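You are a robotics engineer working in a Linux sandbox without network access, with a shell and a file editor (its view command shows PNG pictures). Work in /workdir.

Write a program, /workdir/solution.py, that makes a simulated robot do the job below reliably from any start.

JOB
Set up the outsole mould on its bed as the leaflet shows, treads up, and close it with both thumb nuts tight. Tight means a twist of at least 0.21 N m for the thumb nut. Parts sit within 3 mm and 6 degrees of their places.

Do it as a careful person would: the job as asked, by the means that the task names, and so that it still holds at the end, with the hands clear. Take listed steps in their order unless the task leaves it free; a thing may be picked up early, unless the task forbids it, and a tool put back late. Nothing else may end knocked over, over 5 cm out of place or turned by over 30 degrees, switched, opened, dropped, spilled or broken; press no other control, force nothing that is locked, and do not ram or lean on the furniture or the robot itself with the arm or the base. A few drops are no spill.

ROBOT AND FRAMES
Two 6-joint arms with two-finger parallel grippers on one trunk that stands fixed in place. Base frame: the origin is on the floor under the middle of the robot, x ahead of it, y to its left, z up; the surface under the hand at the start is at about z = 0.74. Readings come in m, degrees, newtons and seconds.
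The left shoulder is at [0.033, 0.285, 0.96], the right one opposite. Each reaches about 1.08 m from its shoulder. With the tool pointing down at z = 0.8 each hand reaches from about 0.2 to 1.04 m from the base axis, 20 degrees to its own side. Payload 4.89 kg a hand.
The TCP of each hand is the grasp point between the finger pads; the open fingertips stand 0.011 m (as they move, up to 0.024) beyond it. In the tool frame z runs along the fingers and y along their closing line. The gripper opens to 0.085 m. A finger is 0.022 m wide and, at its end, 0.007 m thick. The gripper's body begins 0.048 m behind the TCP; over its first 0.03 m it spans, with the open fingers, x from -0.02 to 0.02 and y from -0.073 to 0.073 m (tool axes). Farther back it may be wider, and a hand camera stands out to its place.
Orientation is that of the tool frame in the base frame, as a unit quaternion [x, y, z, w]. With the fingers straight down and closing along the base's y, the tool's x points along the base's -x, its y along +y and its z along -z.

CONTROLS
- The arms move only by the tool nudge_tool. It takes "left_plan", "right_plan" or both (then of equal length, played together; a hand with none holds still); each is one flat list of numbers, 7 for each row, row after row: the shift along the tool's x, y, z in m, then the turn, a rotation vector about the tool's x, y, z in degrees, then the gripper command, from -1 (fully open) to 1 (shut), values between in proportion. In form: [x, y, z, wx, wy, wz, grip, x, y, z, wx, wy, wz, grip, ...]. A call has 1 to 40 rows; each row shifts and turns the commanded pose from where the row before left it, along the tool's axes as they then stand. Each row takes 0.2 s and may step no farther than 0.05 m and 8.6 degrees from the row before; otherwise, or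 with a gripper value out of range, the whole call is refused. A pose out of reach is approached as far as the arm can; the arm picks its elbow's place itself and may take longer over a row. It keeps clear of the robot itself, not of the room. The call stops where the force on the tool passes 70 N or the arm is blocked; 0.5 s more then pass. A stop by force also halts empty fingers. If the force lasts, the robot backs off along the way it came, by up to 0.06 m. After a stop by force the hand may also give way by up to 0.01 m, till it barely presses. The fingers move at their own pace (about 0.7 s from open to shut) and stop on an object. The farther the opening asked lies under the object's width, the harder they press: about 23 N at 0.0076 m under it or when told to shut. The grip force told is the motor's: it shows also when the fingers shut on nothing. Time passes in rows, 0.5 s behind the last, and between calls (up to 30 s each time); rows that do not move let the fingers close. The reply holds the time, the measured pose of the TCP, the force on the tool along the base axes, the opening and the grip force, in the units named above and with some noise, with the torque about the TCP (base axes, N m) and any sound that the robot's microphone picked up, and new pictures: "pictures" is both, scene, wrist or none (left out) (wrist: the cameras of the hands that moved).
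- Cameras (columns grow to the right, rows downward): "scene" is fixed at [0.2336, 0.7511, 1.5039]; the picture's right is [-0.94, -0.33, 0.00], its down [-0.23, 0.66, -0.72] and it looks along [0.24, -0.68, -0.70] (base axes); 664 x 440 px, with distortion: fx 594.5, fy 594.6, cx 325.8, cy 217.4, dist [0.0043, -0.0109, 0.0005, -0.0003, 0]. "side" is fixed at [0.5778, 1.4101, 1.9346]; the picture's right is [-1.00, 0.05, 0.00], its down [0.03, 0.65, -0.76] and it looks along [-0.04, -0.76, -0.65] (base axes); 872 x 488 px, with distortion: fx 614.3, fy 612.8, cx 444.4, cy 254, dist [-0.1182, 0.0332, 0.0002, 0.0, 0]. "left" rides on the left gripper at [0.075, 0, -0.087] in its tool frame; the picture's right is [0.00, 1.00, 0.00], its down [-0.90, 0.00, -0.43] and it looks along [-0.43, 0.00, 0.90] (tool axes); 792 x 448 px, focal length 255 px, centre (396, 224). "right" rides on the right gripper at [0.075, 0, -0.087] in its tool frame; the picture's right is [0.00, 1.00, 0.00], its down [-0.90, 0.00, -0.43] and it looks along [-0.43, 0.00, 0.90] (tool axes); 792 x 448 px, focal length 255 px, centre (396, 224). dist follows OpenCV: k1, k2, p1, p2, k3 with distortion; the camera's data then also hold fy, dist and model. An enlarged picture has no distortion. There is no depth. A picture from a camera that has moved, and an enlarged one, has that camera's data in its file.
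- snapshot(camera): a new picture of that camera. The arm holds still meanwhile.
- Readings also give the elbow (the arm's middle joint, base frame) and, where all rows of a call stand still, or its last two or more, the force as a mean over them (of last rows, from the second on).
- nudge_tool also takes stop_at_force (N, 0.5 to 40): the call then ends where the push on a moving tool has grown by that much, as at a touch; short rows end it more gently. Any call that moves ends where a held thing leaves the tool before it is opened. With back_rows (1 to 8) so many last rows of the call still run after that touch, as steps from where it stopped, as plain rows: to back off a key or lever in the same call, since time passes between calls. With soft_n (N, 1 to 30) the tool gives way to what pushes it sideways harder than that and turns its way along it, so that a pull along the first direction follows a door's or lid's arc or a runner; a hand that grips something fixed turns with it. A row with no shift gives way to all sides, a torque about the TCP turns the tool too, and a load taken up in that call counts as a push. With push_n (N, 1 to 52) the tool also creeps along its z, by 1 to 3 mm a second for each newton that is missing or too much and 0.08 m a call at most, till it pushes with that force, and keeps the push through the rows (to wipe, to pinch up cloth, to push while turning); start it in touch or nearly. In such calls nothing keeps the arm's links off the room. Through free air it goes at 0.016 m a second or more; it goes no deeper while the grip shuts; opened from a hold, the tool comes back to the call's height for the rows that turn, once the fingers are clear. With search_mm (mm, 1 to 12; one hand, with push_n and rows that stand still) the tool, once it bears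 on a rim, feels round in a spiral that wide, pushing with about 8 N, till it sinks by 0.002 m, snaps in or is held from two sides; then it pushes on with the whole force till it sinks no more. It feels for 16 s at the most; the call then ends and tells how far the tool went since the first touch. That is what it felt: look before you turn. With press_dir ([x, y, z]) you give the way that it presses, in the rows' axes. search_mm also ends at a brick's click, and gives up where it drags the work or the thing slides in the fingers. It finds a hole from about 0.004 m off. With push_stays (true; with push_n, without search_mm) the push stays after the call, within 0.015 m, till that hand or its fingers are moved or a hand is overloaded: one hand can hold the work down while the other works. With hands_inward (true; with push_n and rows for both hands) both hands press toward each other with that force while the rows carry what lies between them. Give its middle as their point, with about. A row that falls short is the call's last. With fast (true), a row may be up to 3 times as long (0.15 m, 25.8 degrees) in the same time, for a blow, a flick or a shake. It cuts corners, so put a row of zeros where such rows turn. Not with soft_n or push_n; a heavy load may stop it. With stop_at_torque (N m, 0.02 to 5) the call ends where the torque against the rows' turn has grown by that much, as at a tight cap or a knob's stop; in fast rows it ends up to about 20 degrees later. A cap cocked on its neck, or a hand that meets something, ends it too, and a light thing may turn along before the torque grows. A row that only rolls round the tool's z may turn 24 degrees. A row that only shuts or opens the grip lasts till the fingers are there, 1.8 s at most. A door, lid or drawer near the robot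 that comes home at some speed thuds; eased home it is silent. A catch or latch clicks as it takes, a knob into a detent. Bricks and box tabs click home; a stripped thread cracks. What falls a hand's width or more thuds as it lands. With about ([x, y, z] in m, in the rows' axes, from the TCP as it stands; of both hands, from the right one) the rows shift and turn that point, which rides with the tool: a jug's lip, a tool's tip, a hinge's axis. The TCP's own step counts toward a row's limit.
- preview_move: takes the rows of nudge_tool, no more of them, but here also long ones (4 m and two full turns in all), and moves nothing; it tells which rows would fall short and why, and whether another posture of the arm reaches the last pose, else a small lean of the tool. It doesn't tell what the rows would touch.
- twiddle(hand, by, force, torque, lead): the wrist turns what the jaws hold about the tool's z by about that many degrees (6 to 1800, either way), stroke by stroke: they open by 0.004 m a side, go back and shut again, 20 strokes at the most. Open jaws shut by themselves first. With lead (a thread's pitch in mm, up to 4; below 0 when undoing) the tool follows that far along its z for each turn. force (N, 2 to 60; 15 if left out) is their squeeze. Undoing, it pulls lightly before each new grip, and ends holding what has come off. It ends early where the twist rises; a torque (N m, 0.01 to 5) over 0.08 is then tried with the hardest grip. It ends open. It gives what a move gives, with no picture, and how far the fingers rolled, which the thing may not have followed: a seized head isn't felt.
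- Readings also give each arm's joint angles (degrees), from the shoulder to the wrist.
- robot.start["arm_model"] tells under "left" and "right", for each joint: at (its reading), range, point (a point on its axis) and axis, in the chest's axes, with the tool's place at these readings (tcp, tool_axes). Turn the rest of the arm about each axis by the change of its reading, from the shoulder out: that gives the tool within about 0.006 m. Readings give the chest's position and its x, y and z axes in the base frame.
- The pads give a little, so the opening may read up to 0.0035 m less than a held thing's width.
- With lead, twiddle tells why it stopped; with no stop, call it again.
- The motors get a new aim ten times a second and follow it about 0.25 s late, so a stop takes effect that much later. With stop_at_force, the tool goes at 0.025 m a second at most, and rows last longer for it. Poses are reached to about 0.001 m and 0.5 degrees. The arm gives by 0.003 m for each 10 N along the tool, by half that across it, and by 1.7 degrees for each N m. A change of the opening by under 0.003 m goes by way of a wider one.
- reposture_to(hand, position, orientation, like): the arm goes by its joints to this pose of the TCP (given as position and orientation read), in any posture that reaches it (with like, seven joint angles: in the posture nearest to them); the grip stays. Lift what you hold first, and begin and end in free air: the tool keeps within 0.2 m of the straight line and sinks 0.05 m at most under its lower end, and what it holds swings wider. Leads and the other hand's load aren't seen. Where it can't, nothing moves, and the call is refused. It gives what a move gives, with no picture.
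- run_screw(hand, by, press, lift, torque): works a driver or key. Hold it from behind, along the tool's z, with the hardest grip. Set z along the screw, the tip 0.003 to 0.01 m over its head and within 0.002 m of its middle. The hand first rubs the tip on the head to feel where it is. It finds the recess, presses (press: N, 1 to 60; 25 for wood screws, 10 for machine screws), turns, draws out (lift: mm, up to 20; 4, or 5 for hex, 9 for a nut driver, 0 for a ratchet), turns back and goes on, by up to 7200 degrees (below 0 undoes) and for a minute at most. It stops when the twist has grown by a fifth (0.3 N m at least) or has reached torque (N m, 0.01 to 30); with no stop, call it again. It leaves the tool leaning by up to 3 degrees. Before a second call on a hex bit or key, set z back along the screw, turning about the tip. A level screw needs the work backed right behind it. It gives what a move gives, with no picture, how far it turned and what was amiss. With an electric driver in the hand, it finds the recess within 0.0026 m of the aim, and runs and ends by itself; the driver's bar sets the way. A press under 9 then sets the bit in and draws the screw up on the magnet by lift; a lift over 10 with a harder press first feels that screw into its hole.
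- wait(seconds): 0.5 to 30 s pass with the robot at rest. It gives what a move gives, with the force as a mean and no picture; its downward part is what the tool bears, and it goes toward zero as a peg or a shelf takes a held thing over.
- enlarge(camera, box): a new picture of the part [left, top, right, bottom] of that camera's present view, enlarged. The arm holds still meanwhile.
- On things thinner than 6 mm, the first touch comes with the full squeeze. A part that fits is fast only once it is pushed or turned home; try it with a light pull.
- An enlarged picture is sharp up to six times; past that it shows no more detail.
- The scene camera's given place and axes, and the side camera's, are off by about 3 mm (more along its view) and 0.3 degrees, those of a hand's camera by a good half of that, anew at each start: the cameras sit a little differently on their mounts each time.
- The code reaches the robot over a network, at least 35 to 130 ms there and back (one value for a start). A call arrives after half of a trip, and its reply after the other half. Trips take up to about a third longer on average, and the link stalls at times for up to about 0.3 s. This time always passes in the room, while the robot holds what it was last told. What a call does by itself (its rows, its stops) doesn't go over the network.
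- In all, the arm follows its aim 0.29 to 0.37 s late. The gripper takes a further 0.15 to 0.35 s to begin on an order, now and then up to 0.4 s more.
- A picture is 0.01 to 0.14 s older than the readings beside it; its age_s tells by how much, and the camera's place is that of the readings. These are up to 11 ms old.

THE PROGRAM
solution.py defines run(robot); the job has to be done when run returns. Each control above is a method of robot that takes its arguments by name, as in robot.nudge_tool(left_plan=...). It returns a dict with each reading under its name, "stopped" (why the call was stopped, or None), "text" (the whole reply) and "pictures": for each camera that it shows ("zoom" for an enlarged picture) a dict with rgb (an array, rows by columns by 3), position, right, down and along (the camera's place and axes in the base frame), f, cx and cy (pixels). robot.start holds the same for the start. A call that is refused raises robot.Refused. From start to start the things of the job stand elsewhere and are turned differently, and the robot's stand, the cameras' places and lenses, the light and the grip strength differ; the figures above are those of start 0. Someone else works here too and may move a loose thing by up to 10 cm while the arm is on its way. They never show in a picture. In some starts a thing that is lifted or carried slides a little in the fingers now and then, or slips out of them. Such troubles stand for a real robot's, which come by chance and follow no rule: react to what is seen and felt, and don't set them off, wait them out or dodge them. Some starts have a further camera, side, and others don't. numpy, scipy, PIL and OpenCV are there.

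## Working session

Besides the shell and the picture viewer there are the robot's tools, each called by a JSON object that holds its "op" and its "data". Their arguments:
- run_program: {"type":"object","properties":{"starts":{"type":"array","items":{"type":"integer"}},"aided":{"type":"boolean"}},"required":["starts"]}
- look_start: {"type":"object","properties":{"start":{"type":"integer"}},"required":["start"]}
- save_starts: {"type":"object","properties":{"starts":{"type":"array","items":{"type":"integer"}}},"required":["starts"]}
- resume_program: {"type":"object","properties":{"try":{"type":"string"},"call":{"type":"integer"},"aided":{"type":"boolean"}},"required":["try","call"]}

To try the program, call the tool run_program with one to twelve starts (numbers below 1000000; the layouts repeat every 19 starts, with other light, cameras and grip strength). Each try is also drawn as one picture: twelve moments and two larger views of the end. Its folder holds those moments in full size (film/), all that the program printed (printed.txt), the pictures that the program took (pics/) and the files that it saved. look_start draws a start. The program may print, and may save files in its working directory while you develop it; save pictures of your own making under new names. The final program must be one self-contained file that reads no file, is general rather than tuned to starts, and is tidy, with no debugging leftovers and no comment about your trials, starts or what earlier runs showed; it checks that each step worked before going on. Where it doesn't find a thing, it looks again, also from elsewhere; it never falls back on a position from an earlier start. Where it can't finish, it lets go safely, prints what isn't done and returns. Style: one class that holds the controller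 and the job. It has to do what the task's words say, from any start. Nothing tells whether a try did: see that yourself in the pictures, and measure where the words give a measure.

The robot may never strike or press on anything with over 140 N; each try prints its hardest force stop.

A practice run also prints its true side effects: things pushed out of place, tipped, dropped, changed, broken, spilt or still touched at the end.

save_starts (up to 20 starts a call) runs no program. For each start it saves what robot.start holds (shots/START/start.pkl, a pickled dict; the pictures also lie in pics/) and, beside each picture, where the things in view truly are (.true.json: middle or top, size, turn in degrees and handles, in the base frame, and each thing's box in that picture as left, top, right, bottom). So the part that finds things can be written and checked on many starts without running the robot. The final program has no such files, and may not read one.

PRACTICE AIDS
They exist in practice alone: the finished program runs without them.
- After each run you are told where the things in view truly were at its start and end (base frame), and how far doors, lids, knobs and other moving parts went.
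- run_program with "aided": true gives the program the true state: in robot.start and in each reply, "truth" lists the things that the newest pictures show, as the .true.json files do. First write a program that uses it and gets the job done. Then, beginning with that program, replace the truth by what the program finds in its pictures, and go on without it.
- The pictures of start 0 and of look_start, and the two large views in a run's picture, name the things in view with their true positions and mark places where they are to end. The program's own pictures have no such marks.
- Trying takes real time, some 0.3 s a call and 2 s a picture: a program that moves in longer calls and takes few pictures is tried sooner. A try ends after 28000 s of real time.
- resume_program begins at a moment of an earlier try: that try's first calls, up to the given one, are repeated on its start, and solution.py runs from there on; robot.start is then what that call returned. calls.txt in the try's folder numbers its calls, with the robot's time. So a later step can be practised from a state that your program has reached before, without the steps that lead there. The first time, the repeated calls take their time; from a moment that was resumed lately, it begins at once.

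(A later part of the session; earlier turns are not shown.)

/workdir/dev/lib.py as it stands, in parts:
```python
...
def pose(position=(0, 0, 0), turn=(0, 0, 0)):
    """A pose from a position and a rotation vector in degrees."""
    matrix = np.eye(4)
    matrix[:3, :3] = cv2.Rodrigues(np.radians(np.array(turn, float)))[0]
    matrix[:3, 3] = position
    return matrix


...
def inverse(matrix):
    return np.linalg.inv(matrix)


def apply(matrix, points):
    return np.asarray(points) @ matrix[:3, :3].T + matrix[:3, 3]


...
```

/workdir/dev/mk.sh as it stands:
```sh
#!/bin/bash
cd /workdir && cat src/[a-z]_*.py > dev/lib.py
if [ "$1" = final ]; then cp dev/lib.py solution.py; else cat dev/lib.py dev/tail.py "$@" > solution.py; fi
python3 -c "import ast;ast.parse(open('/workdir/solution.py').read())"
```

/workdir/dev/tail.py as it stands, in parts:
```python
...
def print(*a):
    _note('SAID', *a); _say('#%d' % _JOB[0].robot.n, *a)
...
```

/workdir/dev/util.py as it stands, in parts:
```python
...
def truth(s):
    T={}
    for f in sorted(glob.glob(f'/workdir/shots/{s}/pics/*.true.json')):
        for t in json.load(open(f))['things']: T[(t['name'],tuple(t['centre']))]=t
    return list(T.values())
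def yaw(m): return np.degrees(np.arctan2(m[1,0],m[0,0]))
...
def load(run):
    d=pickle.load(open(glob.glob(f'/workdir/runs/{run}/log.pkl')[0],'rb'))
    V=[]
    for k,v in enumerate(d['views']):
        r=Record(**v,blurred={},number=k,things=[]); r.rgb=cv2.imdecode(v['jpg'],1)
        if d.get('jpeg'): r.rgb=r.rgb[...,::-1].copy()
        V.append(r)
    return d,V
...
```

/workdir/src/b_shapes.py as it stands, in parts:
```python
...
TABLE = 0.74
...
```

```bash
cd /workdir; sed -n 1,340p src/e_setter.py
```

```text
# ---------------------------------------------------------------- the controller and the job

class MouldSetter:
    """One hand works at a time while the other waits at the side. A step that goes wrong raises RuntimeError."""

    def __init__(self, robot):
        self.robot, self.reading = robot, robot.start
        self.hand, self.opening = "right", OPEN
        self.aim = self.tool
        self.lenses = robot.start["pictures"]
        self.mounts = dict.fromkeys(SIDE, CAMERA_MOUNT)
        self.bed = pose((0.57, 0, TABLE), (0, 0, -90))
        self.parts = []
        self.grasp = None
        self.last_handled = None
        self.tried, self.setbacks = [], Counter()
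        self.tight = False

    # ------------------------------------------------------------ moving

    @property
    def tool(self):
        matrix = pose(self.reading[f"{self.hand}_position"])
        matrix[:3, :3] = Rotation.from_quat(self.reading[f"{self.hand}_orientation"]).as_matrix()
        return matrix

    @property
    def width(self):
        return self.reading[f"{self.hand}_width"]

    def play(self, path, **options):
        """Runs the tool through the poses; tells whether it got to the end without a stop."""
        steps = [inverse(a) @ b for a, b in zip([self.aim] + path, path)]
        rows = [[*step[:3, 3], *turn_of(step), 1 - 2 * self.opening / OPEN] for step in steps]
        for first in range(0, len(rows), 40):
            plan = {f"{self.hand}_plan": np.ravel(rows[first:first + 40]).tolist()}
            self.reading = self.robot.nudge_tool(**plan, **options)
            if self.reading["stopped"]:
                break
        error = inverse(path[-1]) @ self.tool
        on_course = not self.reading["stopped"] and "push_n" not in options and np.linalg.norm(error[:3, 3]) < 0.008
        self.aim = path[-1] @ pose(0.4 * error[:3, 3], 0.4 * turn_of(error)) if on_course else self.tool
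        if self.grasp is not None:
            part, part.pose = self.grasp.part, self.tool @ self.grasp.hold
            if self.width < self.grasp.width - 0.007 or "left the tool" in (self.reading["stopped"] or ""):
                self.grasp = None
                raise RuntimeError(f"the {part.shape.name} slipped out of the fingers")
        return not self.reading["stopped"]

    def obstacles(self, hand, without=None):
        without = without if self.grasp is None else self.grasp.part
        parts = [(part.shape, part.pose) for part in self.parts if part is not without]
        fixtures = [(shape, self.bed @ matrix) for shape, matrix in FIXTURES]
        return parts + fixtures + [(BED, self.bed), (WAITING_HAND, pose(WAITING_PLACE * (1, -SIDE[hand], 1)))]

    def room(self, hand, tools, spheres, obstacles):
        """For each tool pose: the gap from the spheres to the nearest thing, how much reach or distance from
        the walls is left, and the last joint's angle."""
        centres = np.einsum("nij,sj->nsi", tools[:, :3, :3], spheres[:, :3]) + tools[:, None, :3, 3]
        reach, roll, wrist = arm_posture(hand, tools)
        centres, radii = np.concatenate([centres, wrist], 1), np.r_[spheres[:, 3], np.full(3, WRIST_RADIUS)]
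        local = apply(inverse(self.bed), centres)
        walls = (np.minimum(SIDE_WALL - local[..., 0], BACK_WALL - local[..., 1]) - radii).min(1)
        gaps = np.full(centres.shape[:2], 0.03)
        for shape, matrix in obstacles:
            low, high = (bound(apply(matrix, shape.hull), axis=0) for bound in (np.min, np.max))
            margin = radii[:, None] + 0.03
            near = ((centres > low - margin) & (centres < high + margin)).all(2)
            if near.any():
                distance = distance_to(shape, matrix, centres[near]) - np.broadcast_to(radii, near.shape)[near]
                gaps[near] = np.minimum(gaps[near], distance)
        return gaps.min(1), np.minimum(reach, walls), roll

    def moving_spheres(self):
        """The spheres of the working hand and of what it holds."""
        if self.grasp is None:
            return hand_spheres(self.opening)
        hull = apply(self.grasp.hold, self.grasp.part.shape.hull)
        return np.vstack([hand_spheres(self.grasp.width), np.c_[hull, np.full(len(hull), MM)]])

    def inward(self, tool):
        """The tool pose drawn in from the walls, the leaflet and the other hand."""
        local, own_side = inverse(self.bed) @ tool, -0.1 * SIDE[self.hand]
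        local[:2, 3] = np.clip(local[:2, 3], (own_side - 0.2, -1), (own_side + 0.2, -0.02))
        return self.bed @ local

    def route(self, goal):
        """A free way to the goal that keeps the last joint in its range, or None. A narrow one is the last resort."""
        start, spheres, obstacles = self.aim, self.moving_spheres(), self.obstacles(self.hand)
        gaps, spare, _ = self.room(self.hand, np.array([start, goal]), spheres, obstacles)
        least_gap, least_spare = min(0.012, gaps.min() - MM), min(0.0, spare.min() - MM)
        top = max(start[2, 3], goal[2, 3])
        leave, arrive = raised(start, top - start[2, 3]), raised(goal, top - goal[2, 3])
        halfway = tool_pose(self.inward(pose((leave[:3, 3] + arrive[:3, 3]) / 2))[:3, 3], yaw_and_lean(start)[0])
        ways = [(start, goal), (start, leave, arrive, goal), (start, leave, halfway, arrive, goal),
                (start, leave, self.inward(leave), self.inward(arrive), arrive, goal),
                (start, raised(leave, 0.06), raised(halfway, 0.08), raised(arrive, 0.06), goal)]
        narrow = None
        for way, extra_turn in product(ways, (0, 360, -360)):
            legs = enumerate(zip(way, way[1:]), 1)
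            path = [at for leg, ends in legs for at in glide(*ends, extra_turn * (leg == (len(way) + 1) // 2))]
            gaps, spare, roll = self.room(self.hand, np.array([start] + path + [goal]), spheres, obstacles)
            if spare.min() >= least_spare and np.abs(np.diff(roll)).max() < 90 \
                    and np.abs(roll[1:]).max() < max(ROLL_RANGE + 5, abs(roll[0])):
                if gaps.min() >= least_gap:
                    return path
                if gaps.min() >= 0.007 and narrow is None:
                    narrow = path
        return narrow

    def travel(self, goal):
        """Goes to the goal through free air and comes to rest there."""
        path = self.route(goal)
        if path is None:
            raise RuntimeError("there is no free way for the hand")
        if not self.play(path + [goal] * 2):
            raise RuntimeError(f"the move was {self.reading['stopped']}")

    def feel(self, goal, force, step=0.005):
        """Moves slowly toward the goal; tells whether it got there without a touch."""
        return self.play(glide(self.aim, goal, step=step, step_degrees=2) + [goal] * 2, stop_at_force=force)

    def set_opening(self, opening):
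        self.opening = opening
        self.play([self.aim] * 2)

    def hover(self, tool, spheres):
        """The tool pose at the height where the spheres pass over all that lies on the table."""
        lying = [part for part in self.parts if self.grasp is None or part is not self.grasp.part]
        top = max([TABLE + STUD_TOP * MM] + [apply(part.pose, part.shape.hull)[:, 2].max() for part in lying])
        return raised(tool, top + 0.018 - lowest_point(tool, spheres))

    def rise(self):
        """Lifts the hand, and what it holds, straight up into free air."""
        goal = self.hover(self.aim, self.moving_spheres())
        if goal[2, 3] > self.aim[2, 3] + MM and not self.play(glide(self.aim, goal, step=0.012) + [goal] * 2):
            raise RuntimeError(f"the lift was {self.reading['stopped']}")

    def use(self, hand):
        """Makes this the working hand; the other one goes to wait at its side."""
        if hand != self.hand:
            self.withdraw()
            self.hand = hand
            self.aim = self.tool

    def withdraw(self):
        self.opening = OPEN
        self.travel(tool_pose(WAITING_PLACE * (1, SIDE[self.hand], 1)))

    # ------------------------------------------------------------ looking

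    def view(self, points=None, margin=0.008):
        """A picture from the working hand, enlarged so that it just shows the points."""
        lens = self.lenses[self.hand]
        size = np.array(lens["rgb"].shape[1::-1])
        low, high = np.zeros(2), size
        if points is not None:
            wide = Record(camera=self.tool @ self.mounts[self.hand], f=lens["f"], centre=(lens["cx"], lens["cy"]))
            pixels = project(wide, points)
            border = margin * wide.f / np.linalg.norm(points - wide.camera[:3, 3], axis=1).min()
            low, high = np.clip(pixels.min(0) - border, 0, size), np.clip(pixels.max(0) + border, 0, size)
        extent = np.floor(size * max(1 / 6, *((high - low) / size)))
        corner = np.clip(np.round((low + high - extent) / 2), 0, size - extent)
        frame = [int(value) for value in (*corner, *(corner + extent))]
        picture = self.robot.enlarge(camera=self.hand, box=frame)["pictures"]["zoom"]
        tool = self.tool
        axes = np.c_[picture["right"], picture["down"], picture["along"]]
        tool[:3, :3] = Rotation.from_matrix(axes @ CAMERA_MOUNT[:3, :3].T).as_matrix()
        return Record(rgb=picture["rgb"], f=picture["f"], centre=np.array([picture["cx"], picture["cy"]]) - 0.5,
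                      hand=self.hand, tool=tool, camera=tool @ self.mounts[self.hand], opening=self.width,
                      blurred={}, things=[])

    def view_from(self, tools, points):
        """A list with a picture of the points from the first of the tool poses that is free; empty if none is."""
        self.opening = OPEN
        gaps, spare, roll = self.room(self.hand, np.array(tools), hand_spheres(OPEN), self.obstacles(self.hand))
        for tool, free in zip(tools, (gaps > 0.012) & (spare > 0.01) & (np.abs(roll) < ROLL_RANGE)):
            if free and self.route(tool) is not None:
                self.travel(tool)
                return [self.view(points)]
        return []

    def look_round(self, points, sides=((-0.06, 0), (0.06, 0))):
        """Close pictures of the points from several sides, each given as a shift aside and a pitch."""
        centre, views = (points.min(0) + points.max(0)) / 2, []
        for aside, pitch in sides:
            ways = product((0.2, 0.28), (pitch, pitch - 20), (yaw_and_lean(self.aim)[0], 0, 45, -45))
            views += self.view_from([viewpoint(centre, yaw, lean, far, aside) for far, lean, yaw in ways], points)
        return views

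    def among_things(self, views, shape, matrix, part=None):
        """The views that show the shape at that pose, told which other things may hide some of it."""
        centre = middle(shape, matrix)[None]
        things = [thing for thing in self.obstacles(self.hand, part) if distance_to(*thing, centre) < shape.size + 0.03]
        return [Record(**{**vars(view), "things": things}) for view in showing(views, shape, matrix)]

    def find_bed(self):
        self.use("left")
        for x, y in ((0.62, 0.03), (0.75, 0.03), (0.5, 0.03), (0.62, -0.12), (0.62, 0.2)):
            self.travel(tool_pose((x, y, 1.08)))
            views = [self.view()]
            guesses = [fit(views, BED, guess, spread_of((20, 20, 5), (0.01, 0.01, 30)), reaches=WIDE[:-1])
                       for guess in candidates(views, BED, pose((0, 0, TABLE)), (0.35, -0.35, 1.0, 0.35), 3)]
            scores = [agreement(views, BED, guess) for guess in guesses]
            if scores and max(scores) > 0.35:
                self.bed = guesses[np.argmax(scores)]
                return
        raise RuntimeError("the bed was not found")

    def calibrate(self):
        """Measures the bed and both hand cameras together, from views that differ in turn, lean and distance."""
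        views, centre = [], apply(self.bed, (0, 0, BED_TOP * MM))
        for hand in SIDE:
            self.use(hand)
            for yaw, pitch, distance, aside in CALIBRATION_VIEWS:
                tool = viewpoint(centre, SIDE[hand] * yaw, pitch, distance, aside)
                views += self.view_from([tool], apply(self.bed, BED.points))
        self.bed, self.mounts = calibrate(views, self.bed)
        if agreement(views, BED, self.bed) < 0.5:
            raise RuntimeError("the bed could not be measured")

    def survey(self):
        """Looks over the whole table and finds the loose parts that are not where they were."""
        views, first = [], not self.parts
        self.parts = [part for part in self.parts if part.seat is not None or part is not self.last_handled]
        for hand in (self.hand, *(set(SIDE) - {self.hand})):
            self.use(hand)
            for x, y in SURVEY_SPOTS:
                spot = apply(self.bed, (-SIDE[hand] * x, y, 0))
                tools = [viewpoint(spot, 0, -lean, 0.33 + lean / 600) for lean in (0, 15, 30)]
                views += self.view_from(tools, spot + np.array([(-0.12, 0, 0), (0.12, 0, 0)]))
        self.parts = [part for part in self.parts if part.seat is not None or self.is_still_there(part, views)]
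        table = np.tile(self.bed[:2, 3], 2) + (-0.37, -0.58, 0.37, 0.53)
        if first:
            self.identify(views, table)
        for shape in self.missing():
            self.hunt(shape, views, table)

    def is_still_there(self, part, views):
        """Whether the views show the part about where it was. Its pose is measured anew."""
        views = self.among_things(views, part.shape, part.pose, part)
        part.pose = fit(views, part.shape, part.pose) if views else part.pose
        return bool(views) and agreement(views, part.shape, part.pose) > 0.45

    def missing(self):
        """The shapes of the parts whose places are not known, each as often as it is missing."""
        shapes = [seat.shape for seat in SEATS]
        for part in self.parts:
            shapes.pop([shape is part.shape for shape in shapes].index(True))
        return shapes

    def is_vacant(self, shape, matrix):
        core = apply(matrix, [(0, 0, shape.height / 2)] if shape.round else shape.patches * (1, 1, 0.5))
        return all(distance_to(other, at, core).mean() > MM for other, at in self.obstacles(self.hand))

    def identify(self, views, area):
        """Finds those missing parts that stand upright on the table."""
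        pool = []
        for shape in {shape.name: shape for shape in self.missing()}.values():
            for guess in candidates(views, shape, rests(shape)[0], area, 80 if shape.round else 10):
                near = showing(views, shape, guess)
                if near and self.is_vacant(shape, guess):
                    found = fit(near, shape, guess)
                    if has_colour(near, shape, found):
                        pool.append((agreement(near, shape, found), Record(shape=shape, pose=found, seat=None)))
        for score, part in sorted(pool, key=lambda entry: -entry[0]):
            wanted = any(shape is part.shape for shape in self.missing())
            if score > 0.5 and wanted and self.is_vacant(part.shape, part.pose):
                self.parts.append(part)

    def hunt(self, shape, views, table):
        """Finds a part that has been moved or has fallen: anywhere on the table, on other things near where it
        was last handled, or partly in its seat. The likeliest spots are looked at closely."""
        guesses = [guess for rest in rests(shape) for guess in candidates(views, shape, rest, table, 40)
                   if self.is_vacant(shape, guess)]
        guesses += [raised(self.target(seat), height) for seat in SEATS for height in np.arange(0, seat.entry, 0.004)
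                    if seat.shape is shape and not self.is_filled(seat)]
        last = self.last_handled
        if last is not None and last.shape is shape:
            spot = np.array([*last.pose[:2, 3], TABLE + 0.02])
            views = views + self.look_over(spot + np.array([(-0.1, -0.1, 0), (0.1, 0.1, 0)]))
            guesses += [last.pose] + self.lying_near(views, shape, spot, 0.15, 8)
        pool = sorted((self.measure(views, shape, guess) for guess in guesses), key=lambda find: -find.score)
        finds = []
        while pool and pool[0].score > 0.2 and len(finds) < 6 and all(find.score < 0.65 for find in finds):
            spot = middle(shape, pool[0].pose)
            near = [np.linalg.norm(middle(shape, find.pose) - spot) < 0.015 for find in pool]
            close = self.look_over(spot + (shape.size + 0.005) * np.array([(-1, -1, 0), (1, 1, 0)]))
            guesses = [find.pose for find in islice(compress(pool, near), 8)]
            finds.append(self.best_find(close, shape, guesses + self.lying_near(close, shape, spot, 0.025, 2)))
            pool = list(compress(pool, np.logical_not(near)))
        self.parts += sorted((find for find in finds if find.score > 0.55), key=lambda find: -find.score)[:1]

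    def look_over(self, points):
        self.use("left" if points[:, 1].mean() > 0 else "right")
        return self.look_round(points, THREE_SIDES)

    def lying_near(self, views, shape, spot, distance, count):
        """Likely poses of the shape near the spot, resting in any way on the table or on other things."""
        area, things = np.tile(spot[:2], 2) + distance * np.array([-1, -1, 1, 1]), self.obstacles(self.hand)
        return [settled(shape, guess, things) for rest, level in product(rests(shape), LEVELS)
                for guess in candidates(views, shape, raised(rest, level), area, count)]

    def best_find(self, views, shape, guesses):
        """The best fit from any of the guesses, tried again in other attitudes for as long as that improves it."""
        best = max((self.measure(views, shape, guess) for guess in guesses), key=lambda find: find.score)
        for _ in range(4 * (best.score > 0.25)):
            before, rivals = best.score, [self.measure(views, shape, guess) for guess in attitudes(shape, best.pose)]
            best = max([best] + rivals, key=lambda find: find.score)
            if best.score < before + 0.02:
                break
        return best

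    def measure(self, views, shape, guess):
        """The part that the views show near the guess, with a score for how well they show it and its colour."""
        near = self.among_things(views, shape, guess)
        if len(near) < 2:
            return Record(shape=shape, pose=guess, seat=None, score=0.0)
        found = right_way_round(near, shape, fit(near, shape, guess, FREE, reaches=WIDE[2 * shape.round:]))
        likely = has_colour(near, shape, found) and top_evidence(near, shape, found) >= 0 \
            and not is_buried(shape, found, near[0].things)
        score = agreement_all_round(near, shape, found) if likely else 0.0
        return Record(shape=shape, pose=found, seat=None, score=score)

    # ------------------------------------------------------------ planning

    def rate(self, hand, tools, openings, part):
        """How unwelcome each tool pose is for work on the part, with the fingers between those openings.
        With the part in the hand, or after some setbacks, a pose that is just too tight counts as possible."""
        tools = np.array(tools)
        spheres = np.vstack([hand_spheres(opening) for opening in openings])
        obstacles = self.obstacles(hand, part)
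        gaps, spare, roll = self.room(hand, tools, spheres, obstacles)
        gaps_above, spare_above, _ = self.room(hand, raised(tools, 0.1), spheres[spheres[:, 3] > 0.018], obstacles)
        gaps, spare = np.minimum(gaps, gaps_above - 0.012), np.minimum(spare, spare_above)
        cost = np.maximum(0, 1 - gaps / 0.01) * 3 + np.maximum(0, 1 - spare / 0.06) + np.abs(roll) / 400
        gaps = np.minimum(gaps, [lowest_point(tool, spheres) - TABLE for tool in tools])
        leeway = 0.003 if self.grasp is not None else 0.0015 * (self.setbacks[self.progress] > 1)
        possible = (gaps + leeway > 0.8 * MM) & (spare + leeway > 0.004) & (np.abs(roll) < ROLL_RANGE + leeway / MM)
        return np.where(possible, cost, np.inf)
```

```bash
cd /workdir; sed -n 341,680p src/e_setter.py
```

```text
    def picks(self, part):
        """The different possible grasps of the part, the best first. Those tried in vain are less welcome."""
        options, ways = [], list(grasps(part.shape, part.pose))
        for hand, width, slack in product(SIDE, {way[1] for way in ways}, (0.016, 0.008, 0.005)):
            tools, _, costs = zip(*(way for way in ways if way[1] == width))
            opening = min(OPEN, width + slack)
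            costs = costs + self.rate(hand, tools, (width, opening), part)
            options += [Record(part=part, hand=hand, width=width, opening=opening, hold=inverse(tool) @ part.pose,
                               cost=cost + 0.3 * (hand != self.hand) + 0.008 / slack)
                        for tool, cost in zip(tools, costs) if cost < np.inf]
        for option, earlier in product(options, self.tried):
            option.cost += is_alike(option, earlier)
        distinct = {}
        for option in sorted(options, key=lambda option: option.cost):
            distinct.setdefault((option.hand, *option.hold[:3, 2].round(1), *option.hold[:3, 3].round(3)), option)
        return list(distinct.values())

    def placing(self, grasp, target):
        """The best of the part's poses at the target for that grasp, and how unwelcome it is.
        With the part in the hand, where it may have swung, the fingers may lean farther."""
        poses, leans = leanings(grasp, target)
        costs, apt = np.full(len(poses), np.inf), leans < MOST_LEAN + 15 * (self.grasp is not None)
        if apt.any():
            tools, openings = poses[apt] @ inverse(grasp.hold), (grasp.width, grasp.width + RELEASE)
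            costs[apt] = self.rate(grasp.hand, tools, openings, grasp.part) + leans[apt] / 15
        return poses[np.argmin(costs)], costs.min()

    def target(self, seat):
        """Where the seat is, going by the part that it is in, if any."""
        base = next((part.pose @ inverse(part.shape.home) for part in self.parts if part.shape is seat.on), self.bed)
        return base @ seat.pose

    def seating(self, grasp, seat):
        """The part's pose where the fingers' way into the seat ends, and how unwelcome the grasp is there."""
        end = raised(self.target(seat), seat.drop + seat.thread)
        return (end, np.inf) if seat.thread and not is_coaxial(grasp) else self.placing(grasp, end)

    def direct_plan(self, parts, seat):
        """The best grasp that both picks one of the parts up and sets it in the seat, or None."""
        best = None
        for grasp in sorted((grasp for part in parts for grasp in self.picks(part)), key=lambda grasp: grasp.cost):
            if best is not None and grasp.cost >= best.cost - 1:
                break
            grasp.cost += self.seating(grasp, seat)[1]
            if grasp.cost < (np.inf if best is None else best.cost):
                best = grasp
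        return best

    def free_spots(self, part, rest):
        """Poses for the part, lying as in rest on clear table, the nearest to it first."""
        grid = np.array(list(product(np.arange(-0.4, 0.41, 0.04), np.arange(-0.28, 0.13, 0.04), [0.0])))
        spots = sorted(apply(self.bed, grid), key=lambda spot: np.linalg.norm(spot - part.pose[:3, 3]))
        obstacles = self.obstacles(self.hand, part)
        for spot, yaw in product(spots, [0] if part.shape.round and abs(rest[2, 2]) > 0.99 else range(0, 360, 30)):
            matrix = pose((*spot[:2], 0), (0, 0, yaw)) @ rest
            points = apply(matrix, np.vstack([part.shape.hull[::2], np.zeros(3)]))
            if all(distance_to(shape, at, points).min() > 0.04 for shape, at in obstacles):
                yield matrix

    def leads_on(self, part, spot, tilt, seat):
        """Whether the part, lying at the spot with that tilt, can go to the seat or be righted a quarter turn."""
        here, part.pose = part.pose, spot
        if tilt:
            nearer = pose((*spot[:2, 3], 0)) @ resting(part.shape, tilt - 90)
            yaws = [0] if part.shape.round and tilt == 90 else range(0, 360, 45)
            goals = [nearer @ pose(turn=nearer[2, :3] * yaw) for yaw in yaws]
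            easy = [grasp for grasp in self.picks(part) if grasp.cost < AWKWARD - 1]
            possible = any(self.placing(grasp, goal)[1] < 6 for grasp in easy for goal in goals)
        else:
            onward = self.direct_plan([part], seat)
            possible = onward is not None and onward.cost < 6
        part.pose = here
        return possible

    def relay_plan(self, part, seat):
        """A grasp, and a free spot to take the part to, that bring it nearer to being set in the seat; or None."""
        options = self.picks(part)
        easy = [grasp for grasp in options if grasp.cost < max(AWKWARD, options[0].cost + 7)]
        for choice, tilt in product((easy, options[len(easy):]), range(0, int(lean_of(part.pose)) + 60, 90)):
            rest = resting(part.shape, tilt)
            apt = list(islice((grasp for grasp in choice if leanings(grasp, rest)[1].min() < MOST_LEAN), 24))
            for spot in islice(self.free_spots(part, rest), (240 if tilt == 90 else 60) * bool(apt)):
                grasp = next((grasp for grasp in apt if self.placing(grasp, spot)[1] < 6), None)
                if grasp is not None and self.leads_on(part, spot, tilt, seat):
                    return grasp, spot
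        return None

    # ------------------------------------------------------------ handling

    def look_at(self, part):
        return self.view(apply(part.pose, part.shape.hull), margin=0.012)

    def reach(self, grasp):
        """Takes a last look at the part and brings the open fingers down round it."""
        part = self.last_handled = grasp.part
        self.use(grasp.hand)
        self.opening = grasp.opening
        self.travel(self.hover(part.pose @ inverse(grasp.hold), hand_spheres(grasp.opening)))
        views = [self.look_at(part)]
        if not self.is_still_there(part, views):
            raise RuntimeError(f"the {part.shape.name} is no longer where it was")
        if lean_of(part.pose) < 30 and top_evidence(views, part.shape, part.pose) < 0:
            raise RuntimeError(f"the {part.shape.name} lies upside down")
        tool = part.pose @ inverse(grasp.hold)
        if not self.feel(tool, 4) and apart(self.tool, tool) > 0.0025:
            raise RuntimeError(f"the fingers met something on their way to the {part.shape.name}")

    def pick(self, grasp):
        part = grasp.part
        self.tried.append(grasp)
        self.reach(grasp)
        self.set_opening(0)
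        if abs(self.width - grasp.width + 0.001) > 0.004:
            self.set_opening(grasp.opening)
            raise RuntimeError(f"the {part.shape.name} is not between the fingers")
        self.grasp, grasp.origin, grasp.hold = grasp, part.pose, inverse(self.tool) @ part.pose
        self.rise()
        self.check_hold()

    def check_hold(self):
        """Measures how the held part sits in the fingers; gives how far any point of it has moved."""
        grasp, shape = self.grasp, self.grasp.part.shape
        view = self.look_at(grasp.part)
        score, seen = in_fingers(view, shape, view.tool @ grasp.hold)
        if score < 0.35:
            raise RuntimeError(f"the {shape.name} does not show in the fingers as it should")
        before, grasp.hold = grasp.hold, inverse(view.tool) @ seen
        return np.linalg.norm(apply(grasp.hold, shape.hull) - apply(before, shape.hull), axis=1).max()

    def put(self, plan, entry, force):
        """Carries the held part to where the plan has it go, and lowers it until it bears with that force."""
        grasp = self.grasp
        for _ in range(3):
            goal, cost = plan()
            if cost == np.inf:
                raise RuntimeError(f"the {grasp.part.shape.name} cannot be set down as it is held")
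            self.travel(self.hover(goal @ inverse(grasp.hold), self.moving_spheres()))
            self.feel(raised(goal @ inverse(grasp.hold), entry + 0.012), 4)
            if self.check_hold() < 0.003:
                break
            self.rise()
        tool = goal @ inverse(grasp.hold)
        self.feel(raised(tool, entry + 0.003), 4)
        self.feel(raised(tool, -0.006 if force else 0), force or 4, step=0.002)
        if entry and self.tool[2, 3] > tool[2, 3] + 0.0025:
            self.play([self.aim] * 2, push_n=10, search_mm=4, press_dir=(-tool[2, :3]).tolist())
        if self.tool[2, 3] > tool[2, 3] + (np.clip(entry / 2, 0.0035, 0.005) if entry else 0.008):
            raise RuntimeError(f"the {grasp.part.shape.name} does not go down into its place")
        return goal

    def release(self):
        self.grasp = None
        self.set_opening(min(OPEN, self.width + RELEASE))
        self.rise()

    def let_go(self):
        """Puts a held part back where it came from, or else straight down, and lifts the open hand clear."""
        if self.grasp is not None:
            with suppress(RuntimeError):
                self.rise()
                self.travel(self.hover(self.grasp.origin @ inverse(self.grasp.hold), self.moving_spheres()))
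        if self.grasp is not None:
            with suppress(RuntimeError):
                self.feel(raised(self.aim, TABLE - lowest_point(self.aim, hand_spheres(self.width))), 3)
        self.release()

    def twist(self, degrees, **options):
        """Turns the nut between the fingers on along its thread, and lets go of it.
        Gives the twist at which the nut stopped the fingers, or 0."""
        self.grasp = None
        self.reading = self.robot.twiddle(hand=self.hand, by=float(degrees), lead=THREAD_PITCH, **options)
        self.aim, self.opening = self.tool, self.width
        why = self.reading["stopped"] or ""
        told = re.search(r"([0-9.]+) N m", why)
        self.release()
        return TWIST if "torque asked for" in why else float(told[1]) if told else 0.0

    def stands_twist(self):
        """Shuts the fingers on the nut and rolls them a little; tells whether the nut stopped them."""
        self.set_opening(0)
        self.play([self.aim @ spin(angle) for angle in range(2, 42, 2)], stop_at_torque=PROOF_TWIST)
        return "torque grew" in (self.reading["stopped"] or "")

    # ------------------------------------------------------------ the job

    @property
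    def progress(self):
        return sum(part.seat is not None for part in self.parts)

    def is_filled(self, seat):
        return any(part.seat is seat for part in self.parts)

    def place_for(self, seat, matrix):
        """Where the seat is; on a thread, as high up its lower half as the given pose."""
        target = self.target(seat)
        return raised(target, np.clip(matrix[2, 3] - target[2, 3], 0, seat.thread / 2))

    def is_at(self, seat, matrix):
        shape, place = seat.shape, self.place_for(seat, matrix)
        turn = lean_of(matrix) if shape.round else np.linalg.norm(turn_of(inverse(place) @ matrix))
        x, y, z = middle(shape, matrix) - middle(shape, place)
        return turn < 4.5 and np.hypot(x, y) < 0.003 and abs(z) < 0.0025

    def sits(self, part, seat, views):
        """Whether the views show the part in the seat. If so, its pose is measured anew."""
        shape, target = part.shape, self.target(seat)
        views = self.among_things(views, shape, target, part)
        if not views:
            return False
        fits = [fit(views, shape, raised(target, height), SEATED) for height in np.arange(0, seat.thread + MM, 0.002)]
        seen = max(fits, key=lambda at: agreement(views, shape, at))
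        if agreement(views, shape, seen) < 0.4 or not self.is_at(seat, seen):
            return False
        part.pose = fit(views, shape, self.place_for(seat, seen))
        return True

    def confirm(self, part, seat):
        """Looks whether the part sits in the seat, and notes that."""
        part.seat, self.last_handled = None, part
        hull = apply(self.target(seat), part.shape.hull)
        if not self.sits(part, seat, self.look_round(np.vstack([hull, hull + seat.thread * UP]))):
            raise RuntimeError(f"the {part.shape.name} does not sit in its place")
        part.seat, self.tried = seat, []

    def fill(self, seat):
        """Sets a part in the seat; one that has fallen on the bed goes first."""
        loose = [part for part in self.parts if part.shape is seat.shape and part.seat is None]
        if not loose:
            raise RuntimeError(f"the {seat.shape.name} was not found")
        there = [part for part in loose if self.is_at(seat, part.pose)]
        fallen = [part for part in loose if (np.abs(inverse(self.bed) @ part.pose)[:2, 3] < (0.15, 0.08)).all()
                  and not any(self.is_at(other, part.pose) for other in SEATS if other.shape is seat.shape)]
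        self.confirm(there[0] if there else self.fetch(fallen or loose, seat), seat)

    def fetch(self, loose, seat):
        """Takes one of the loose parts to the seat, by way of a free spot if it has to be gripped anew."""
        for _ in range(5):
            grasp = self.direct_plan(loose, seat)
            relay = self.relay_plan(loose[0], seat) if grasp is None or grasp.cost > AWKWARD else None
            if relay is not None:
                self.move_aside(*relay)
            elif grasp is not None:
                return self.set_in(grasp, seat)
            else:
                break
        raise RuntimeError(f"there is no useful way to grip the {seat.shape.name}")

    def move_aside(self, grasp, spot):
        self.pick(grasp)
        goal = self.put(lambda: self.placing(grasp, spot), 0, 3)
        self.release()
        grasp.part.pose = goal

    def set_in(self, grasp, seat):
        self.pick(grasp)
        self.put(lambda: self.seating(grasp, seat), seat.entry - seat.drop - seat.thread, 0 if seat.drop else 8)
        if seat.thread:
            self.twist(1080)
        else:
            self.release()
        return grasp.part

    def review(self, shapes):
        """Looks whether the seated parts of these shapes are still in their seats."""
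        views = self.look_round(apply(self.bed, [(-0.135, -0.06, 0.02), (0.135, 0.06, 0.07)]), THREE_SIDES)
        for part in self.parts:
            if part.shape in shapes and not self.sits(part, part.seat, views):
                self.confirm(part, part.seat)

    def turn_nut(self, nut):
        """Runs a nut down to just over the lid or, from there, turns it home. Tells whether it has stood the twist."""
        gap = (nut.pose - self.target(nut.seat))[2, 3] / MM
        grasp = next(filter(is_coaxial, self.picks(nut)), None)
        if grasp is None:
            raise RuntimeError("there is no way to turn the thumb nut")
        self.reach(grasp)
        down = gap < 1.5
        firm = down and self.stands_twist()
        degrees = 90 if firm else 720 if down else 360 * (gap - 0.5) / THREAD_PITCH
        twist = self.twist(degrees, torque=TWIST, force=60)
        self.confirm(nut, nut.seat)
        return firm or (down and twist >= PROOF_TWIST)

    def tighten(self):
        """Turns the nuts by turns, so that the lid stays level, until each is tight."""
        slack = [part for part in self.parts if part.shape is NUT]
        for _ in range(NUT_VISITS):
            slack = [nut for nut in slack if not self.turn_nut(nut)]
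        if slack:
            raise RuntimeError("the thumb nuts do not get tight")

    def assemble(self):
        """Does the steps of the leaflet that are still to do."""
        for step, seat in enumerate(SEATS):
            if not self.is_filled(seat):
                if seat.shape is LID:
                    self.review([earlier.shape for earlier in SEATS[:step]])
                self.fill(seat)
        self.tighten()
        self.tight = True
        self.review([BUSH])

    def work(self):
        """Does the job; after a step that went wrong it lets go, looks at everything again and goes on."""
        self.find_bed()
        self.calibrate()
        while True:
            try:
                self.let_go()
                self.survey()
                return self.assemble()
            except (RuntimeError, self.robot.Refused) as trouble:
                self.setbacks[self.progress] += 1
                if self.setbacks[self.progress] > RETRIES:
                    raise
                print(f"Looking again: {trouble}.")

    def run(self):
        try:
            self.work()
        except Exception as trouble:
            print(f"Stopping: {trouble}.")
        for step in (self.let_go, self.withdraw):
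            with suppress(RuntimeError, self.robot.Refused):
                step()
        undone = [f"the {seat.shape.name} is not in its place" for seat in SEATS if not self.is_filled(seat)]
        undone += [] if self.tight else ["the thumb nuts are not tight"]
        print("Not done: " + "; ".join(undone) + "." if undone else "The mould is set up and closed.")


def run(robot):
    MouldSetter(robot).run()
```

```bash
cd /workdir; ls runs/020_start160/ | head; ls runs/020_start160/pics | wc -l; grep SAID runs/020_start160/log.txt | head -20; cat dev/util.py; cat dev/t47.py; python3 - <<'E'
import json,glob
f=sorted(glob.glob('shots/0/pics/*side*.true.json'))
print(f)
d=json.load(open(f[0]))
for t in (d if isinstance(d,list) else d.get('things',d)):
    s=json.dumps(t)
    if 'leaf' in s or 'bed' in s[:60]: print(s[:400])
E
```

```text
calls.txt
film
film.png
log.pkl
log.txt
pics
printed.txt
solution.py
544
   SAID Looking again: the arch insert slipped out of the fingers.
   SAID Looking again: the arch insert was not found.
   SAID Looking again: the arch insert was not found.
   SAID Looking again: the arch insert was not found.
   SAID Looking again: the arch insert was not found.
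   SAID Looking again: the arch insert was not found.
  SAID Stopping: the arch insert was not found.
  SAID Not done: the arch insert is not in its place; the size button is not in its place; the guide pin is not in its place; the guide pin is not in its place; the guide pin is not in its place; the guide pin is not in its place; the blue side ring is not in its place; the yellow side ring is not in its place; the lid is not in its place; the sprue bush is not in its place; the thumb nut is not in its place; the thumb nut is not in its place; the thumb nuts are not tight.
from lib import *
import pickle, time, json, glob
def mkview(p, tool=None, opening=0.085, err=np.eye(4)):
    cam=np.eye(4); cam[:3,:3]=np.c_[p['right'],p['down'],p['along']]; cam[:3,3]=p['position']
    u,_,vt=np.linalg.svd(cam[:3,:3]); cam[:3,:3]=u@vt
    t=cam@inverse(CAMERA_MOUNT)
    if tool is not None: t[:3,3]=tool
    return Record(rgb=p['rgb'],f=p['f'],centre=np.array([p['cx'],p['cy']])-0.5,camera=t@CAMERA_MOUNT@err,tool=t,opening=opening,blurred={})
def truth(s):
    T={}
    for f in sorted(glob.glob(f'/workdir/shots/{s}/pics/*.true.json')):
        for t in json.load(open(f))['things']: T[(t['name'],tuple(t['centre']))]=t
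    return list(T.values())
def yaw(m): return np.degrees(np.arctan2(m[1,0],m[0,0]))
def draw(view, items, scale=1, reach=1.5e-3):
    im=cv2.resize(view.rgb[...,::-1].copy(),None,fx=scale,fy=scale,interpolation=cv2.INTER_CUBIC)
    for shape,m in items:
        p,a,o,sh=find_edges(view,shape,m,reach)
        for q,oo in zip(project(view,p),o):
            c=(0,0,255) if not np.isfinite(oo) else (0,255,0) if abs(oo)<0.6e-3 else (0,255,255)
            cv2.circle(im,tuple(np.round((q+0.5)*scale-0.5).astype(int)),1,c,-1)
    return im
def load(run):
    d=pickle.load(open(glob.glob(f'/workdir/runs/{run}/log.pkl')[0],'rb'))
    V=[]
    for k,v in enumerate(d['views']):
        r=Record(**v,blurred={},number=k,things=[]); r.rgb=cv2.imdecode(v['jpg'],1)
        if d.get('jpeg'): r.rgb=r.rgb[...,::-1].copy()
        V.append(r)
    return d,V
def sheet(ims,cols,name='/tmp/a.png',scale=1):
    ims=[cv2.resize(i,(int(792*scale),int(448*scale)),interpolation=cv2.INTER_AREA) for i in ims]
    while len(ims)%cols: ims.append(ims[0]*0)
    cv2.imwrite(name,np.vstack([np.hstack(ims[i:i+cols]) for i in range(0,len(ims),cols)]))
np.set_printoptions(precision=2,suppress=True,linewidth=200)
RUNS=['007_start%d'%s for s in (1,5,10,17)]+['008_start%d'%s for s in (0,2,3,4,6,7,8,9,11,12,13,14)]
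TN={'heel insert':'heel tread insert','arch insert':'arch tread insert','toe insert':'toe tread insert','blue side ring':'side ring','yellow side ring':'side ring','lid':'mould lid'}
SH={s.shape.name:s.shape for s in SEATS}
class R0:
    Refused=Exception
    start=pickle.load(open('/workdir/shots/0/start.pkl','rb'))

def restore(state):
    j=MouldSetter(R0); j.bed=state['bed']; j.mounts=state['mounts']; j.hand=state['hand']
    j.parts=[Record(shape=SH[n],pose=p,seat=None if i is None else SEATS[i]) for n,p,i in state['parts']]
    if state['last']: j.last_handled=Record(shape=SH[state['last'][0]],pose=state['last'][1],seat=None)
    return j

def things(v):
    if not v.truth: return []
    T=v.truth[0]; return T['things'] if isinstance(T,dict) else T
def true_of(v,name,near):
    c=[t for t in things(v) if t['name']==TN.get(name,name)]
    return min(c,key=lambda t:np.linalg.norm(np.array(t['centre'])-near)) if c else None
R13=['013_start%d'%s for s in (1,2,4,7,10,13,15,17)]
def case(f):
    c=pickle.load(open(f,'rb'))
    for v in c['survey']+c['hunt']: v.rgb=cv2.imdecode(v.jpg,1)[...,::-1].copy(); v.blurred={}; v.things=[]
    return restore(c['state']),SH[c['name']],c['truth'],c['survey'],c['hunt']
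from util import *
import sys
d,V=load(sys.argv[1]); c0=int(sys.argv[2])
st=[s for s in d['states'] if s['call']>=c0 and s['step']=='survey'][0]; nx=[s for s in d['states'] if s['call']>st['call']][0]
j=restore(st); vs=[v for v in V if st['call']<v.call<=nx['call']]
sh=SH[st['last'][0]]; j.parts=[p for p in j.parts if apart(p.pose,st['last'][1])>1e-6 or p.seat is not None]
sv=[v for v in vs if 'hunt' not in v.by]; hv=[v for v in vs if 'hunt' in v.by]
tr=[t for v in vs for t in things(v) if t['name']==TN.get(sh.name,sh.name)]
tr=min(tr,key=lambda t:np.linalg.norm(np.array(t['centre'])-st['last'][1][:3,3])); c=np.array(tr['centre']); print(tr['centre'],tr['yaw'],tr['tilt'],len(sv),len(hv))
table=np.tile(j.bed[:2,3],2)+(-0.37,-0.58,0.37,0.53); views=sv+hv[:3]
gs=[g for rest in rests(sh) for g in candidates(sv,sh,rest,table,40) if j.is_vacant(sh,g)]; n1=len(gs)
spot=np.array([*j.last_handled.pose[:2,3],TABLE+0.02])
gs+=[j.last_handled.pose]+j.lying_near(views,sh,spot,0.15,8)
pool=[j.measure(views,sh,g) for g in gs]
for k,(g,p) in enumerate(zip(gs,pool)):
    if np.linalg.norm(middle(sh,g)-c)<0.012:
        near=j.among_things(views,sh,g); f=fit(near,sh,g,FREE,reaches=WIDE[2:])
        print(k<n1,np.round(middle(sh,g)*1e3),'%.0f'%lean_of(g),'->',np.round(middle(sh,p.pose)*1e3),'%.0f %.2f'%(lean_of(p.pose),p.score),has_colour(near,sh,f),is_buried(sh,f,near[0].things),'%.2f'%agreement_all_round(near,sh,f))
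print([('%.2f'%p.score,np.round(middle(sh,p.pose)*1e3)) for p in sorted(pool,key=lambda p:-p.score)[:8]])
sheet([v.rgb[...,::-1] for v in hv[:12]],3,scale=0.45)
['shots/0/pics/000_side.true.json']
{"name": "leaflet", "centre": [0.879, -0.07, 0.873], "size": [0.42, 0.193, 0.265], "yaw": -90.0, "tilt": 0, "foot_top_z": [0.74, 1.005], "box": [280, 129, 358, 286]}
```

View /tmp/a.png

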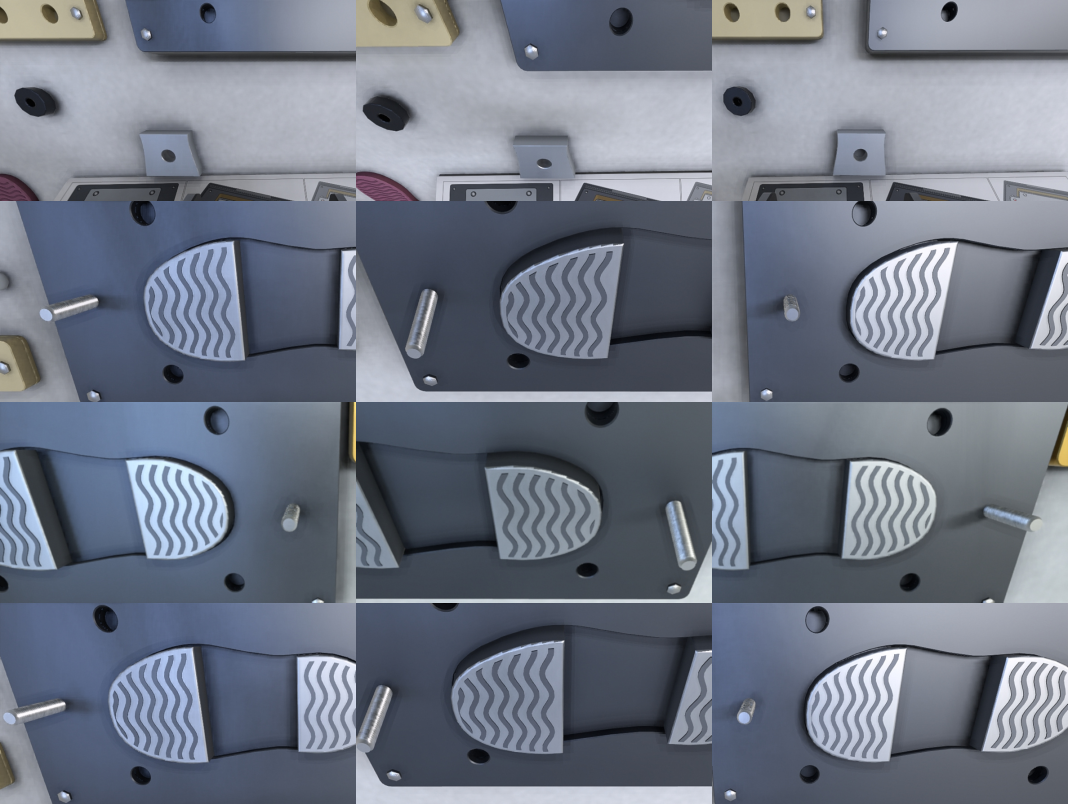

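```bash
cd /workdir/dev; export PYTHONPATH=.:$PYTHONPATH; ./mk.sh; python3 - <<'E'
from util import *
import os
for s in sorted(int(x) for x in os.listdir('/workdir/shots')):
    T=truth(s)
    L=[t for t in T if t['name']=='leaflet']; B=[t for t in T if 'bed' in t['name']]
    if s==0: print(sorted({t['name'] for t in T}))
    if L and B:
        l,b=L[0],B[0]
        bed=pose((*b['centre'][:2],TABLE),(0,0,b['yaw']))
        print(s,b['centre'],b['yaw'],'leaf in bed',np.round(apply(inverse(bed),l['centre'])*1e3),l['size'],l['yaw'])
    elif L: print(s,L[0]['centre'],L[0]['size'],L[0]['yaw'])
E
cat dry.py
```

```text
['arch tread insert', 'guide pin', 'heel tread insert', 'leaflet', 'mould lid', 'side ring', 'size button', 'sprue bush', 'thumb nut', 'toe tread insert', 'trial outsole']
0 [0.879, -0.07, 0.873] [0.42, 0.193, 0.265] -90.0
8 [0.879, -0.08, 0.873] [0.42, 0.193, 0.265] -89.0
11 [0.865, -0.06, 0.873] [0.42, 0.193, 0.265] -90.0
15 [0.879, -0.07, 0.873] [0.42, 0.193, 0.265] -90.0
from util import *
import lib; lib.top_evidence=lambda *a: 0
class Dry(MouldSetter):
    @property
    def tool(s): return getattr(s,'_t',{}).get(s.hand,tool_pose(WAITING_PLACE*(1,SIDE[s.hand],1)))
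    @property
    def width(s): return s.grasp.width if s.grasp else s._w if s.opening==0 else s.opening
    def play(s,path,**o):
        s._t[s.hand]=s.aim=path[-1]
        if s.grasp: s.grasp.part.pose=s.aim@s.grasp.hold
        return True
    def feel(s,goal,force,step=0.005): return s.play([raised(goal,0.006) if step<0.003 and force!=4 else goal])
    def look_at(s,p): return None
    def is_still_there(s,p,v): return True
    def check_hold(s): return 0
    def pick(s,g): s._w=g.width-0.001; s.n+=1; s.leans.append(round(180-lean_of(g.part.pose@inverse(g.hold)))); super().pick(g)
    def twist(s,*a,**k): s.release()

def setup(f):
    s,m0=pickle.load(open(f,'rb'))
    j=restore(s); j.__class__=Dry; j._t={}; j.aim=j.tool; j.n=0; j.leans=[]
    seat=next(x for x in SEATS if not j.is_filled(x)); sh=seat.shape
    part=next(p for p in j.parts if p.shape is sh and p.seat is None); part.pose=m0
    return j,part,seat
def fm(a): return '<%s %s>'%(np.round(a[:3,3]*1e3),np.round(np.r_[yaw_and_lean(a)[0],yaw_and_lean(a)[1][:2]]))
```

View /workdir/start0/pics/000_side.png

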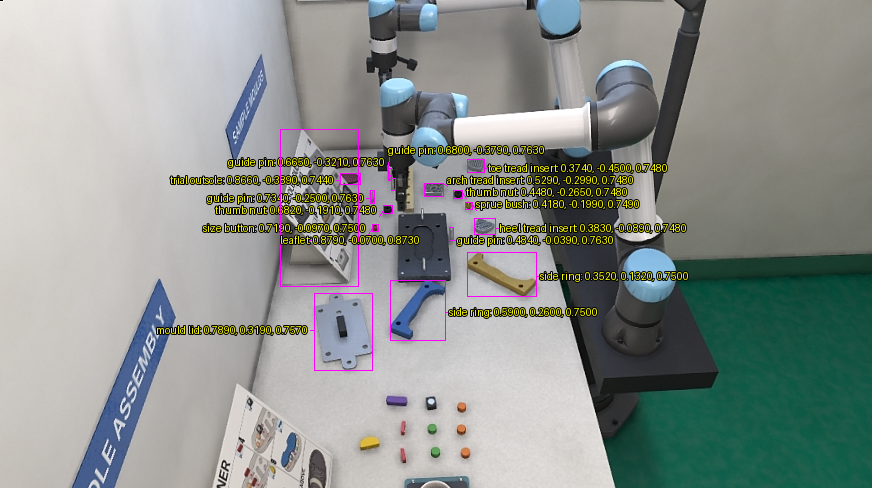

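```bash
cd /workdir/dev; export PYTHONPATH=.:$PYTHONPATH; python3 - <<'E'
from util import *
import os
seen={}
for f in sorted(glob.glob('/workdir/runs/0[12][0-9]_start*/log.pkl'),reverse=True):
    s=int(f.split('start')[1].split('/')[0])
    if s%19 in seen: continue
    try: d=pickle.load(open(f,'rb'))
    except Exception as e: continue
    if not d.get('states'): continue
    bed=d['states'][-1]['bed']
    L=None
    for v in d['views']:
        if not v.get('truth'): continue
        T=v['truth'][0]; T=T['things'] if isinstance(T,dict) else T
        for t in T:
            if t['name']=='leaflet': L=t
    if L:
        seen[s%19]=1
        print(s%19,np.round(bed[:2,3]*1e3),'%.1f'%yaw(bed),np.round(apply(inverse(bed),L['centre'])*1e3),L['size'],L['yaw'])
E
```

```text
11 [570.   0.] -90.0 [ 61. 295. 133.] [0.42, 0.193, 0.265] -90.0
10 [620.   0.] -90.0 [ 62. 281. 133.] [0.42, 0.193, 0.265] -90.0
9 [670.   0.] -90.0 [ 83. 299. 133.] [0.42, 0.193, 0.265] -90.0
8 [570.   0.] -89.9 [ 80. 310. 133.] [0.42, 0.193, 0.265] -89.0
7 [770.   0.] -90.0 [ 81. 304. 133.] [0.42, 0.193, 0.265] -88.0
6 [670.   0.] -90.0 [ 70. 309. 133.] [0.42, 0.193, 0.265] -90.0
5 [620. -50.] -90.0 [ 68. 293. 133.] [0.42, 0.193, 0.265] -90.0
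4 [770.   0.] -90.0 [ 76. 311. 133.] [0.42, 0.193, 0.265] -90.0
3 [620.   0.] -89.9 [ 60. 312. 133.] [0.42, 0.193, 0.265] -90.0
2 [620.   0.] -90.0 [ 72. 300. 133.] [0.42, 0.193, 0.265] -92.0
1 [770.   0.] -90.0 [113. 293. 133.] [0.42, 0.193, 0.265] -87.0
0 [570.   0.] -90.0 [ 70. 309. 133.] [0.42, 0.193, 0.265] -90.0
18 [620. -50.] -90.0 [ 90. 287. 133.] [0.42, 0.193, 0.265] -90.0
17 [570. -50.] -90.0 [ 69. 283. 133.] [0.42, 0.193, 0.265] -98.0
16 [ 670. -100.] -90.0 [104. 292. 133.] [0.42, 0.193, 0.265] -87.0
15 [570.   0.] -90.1 [ 70. 309. 133.] [0.42, 0.193, 0.265] -90.0
14 [620. -50.] -90.0 [ 54. 291. 133.] [0.42, 0.193, 0.265] -90.0
13 [570.  -0.] -90.0 [ 70. 309. 133.] [0.42, 0.193, 0.265] -90.0
12 [670.   0.] -90.0 [ 79. 298. 133.] [0.42, 0.193, 0.265] -86.0
```

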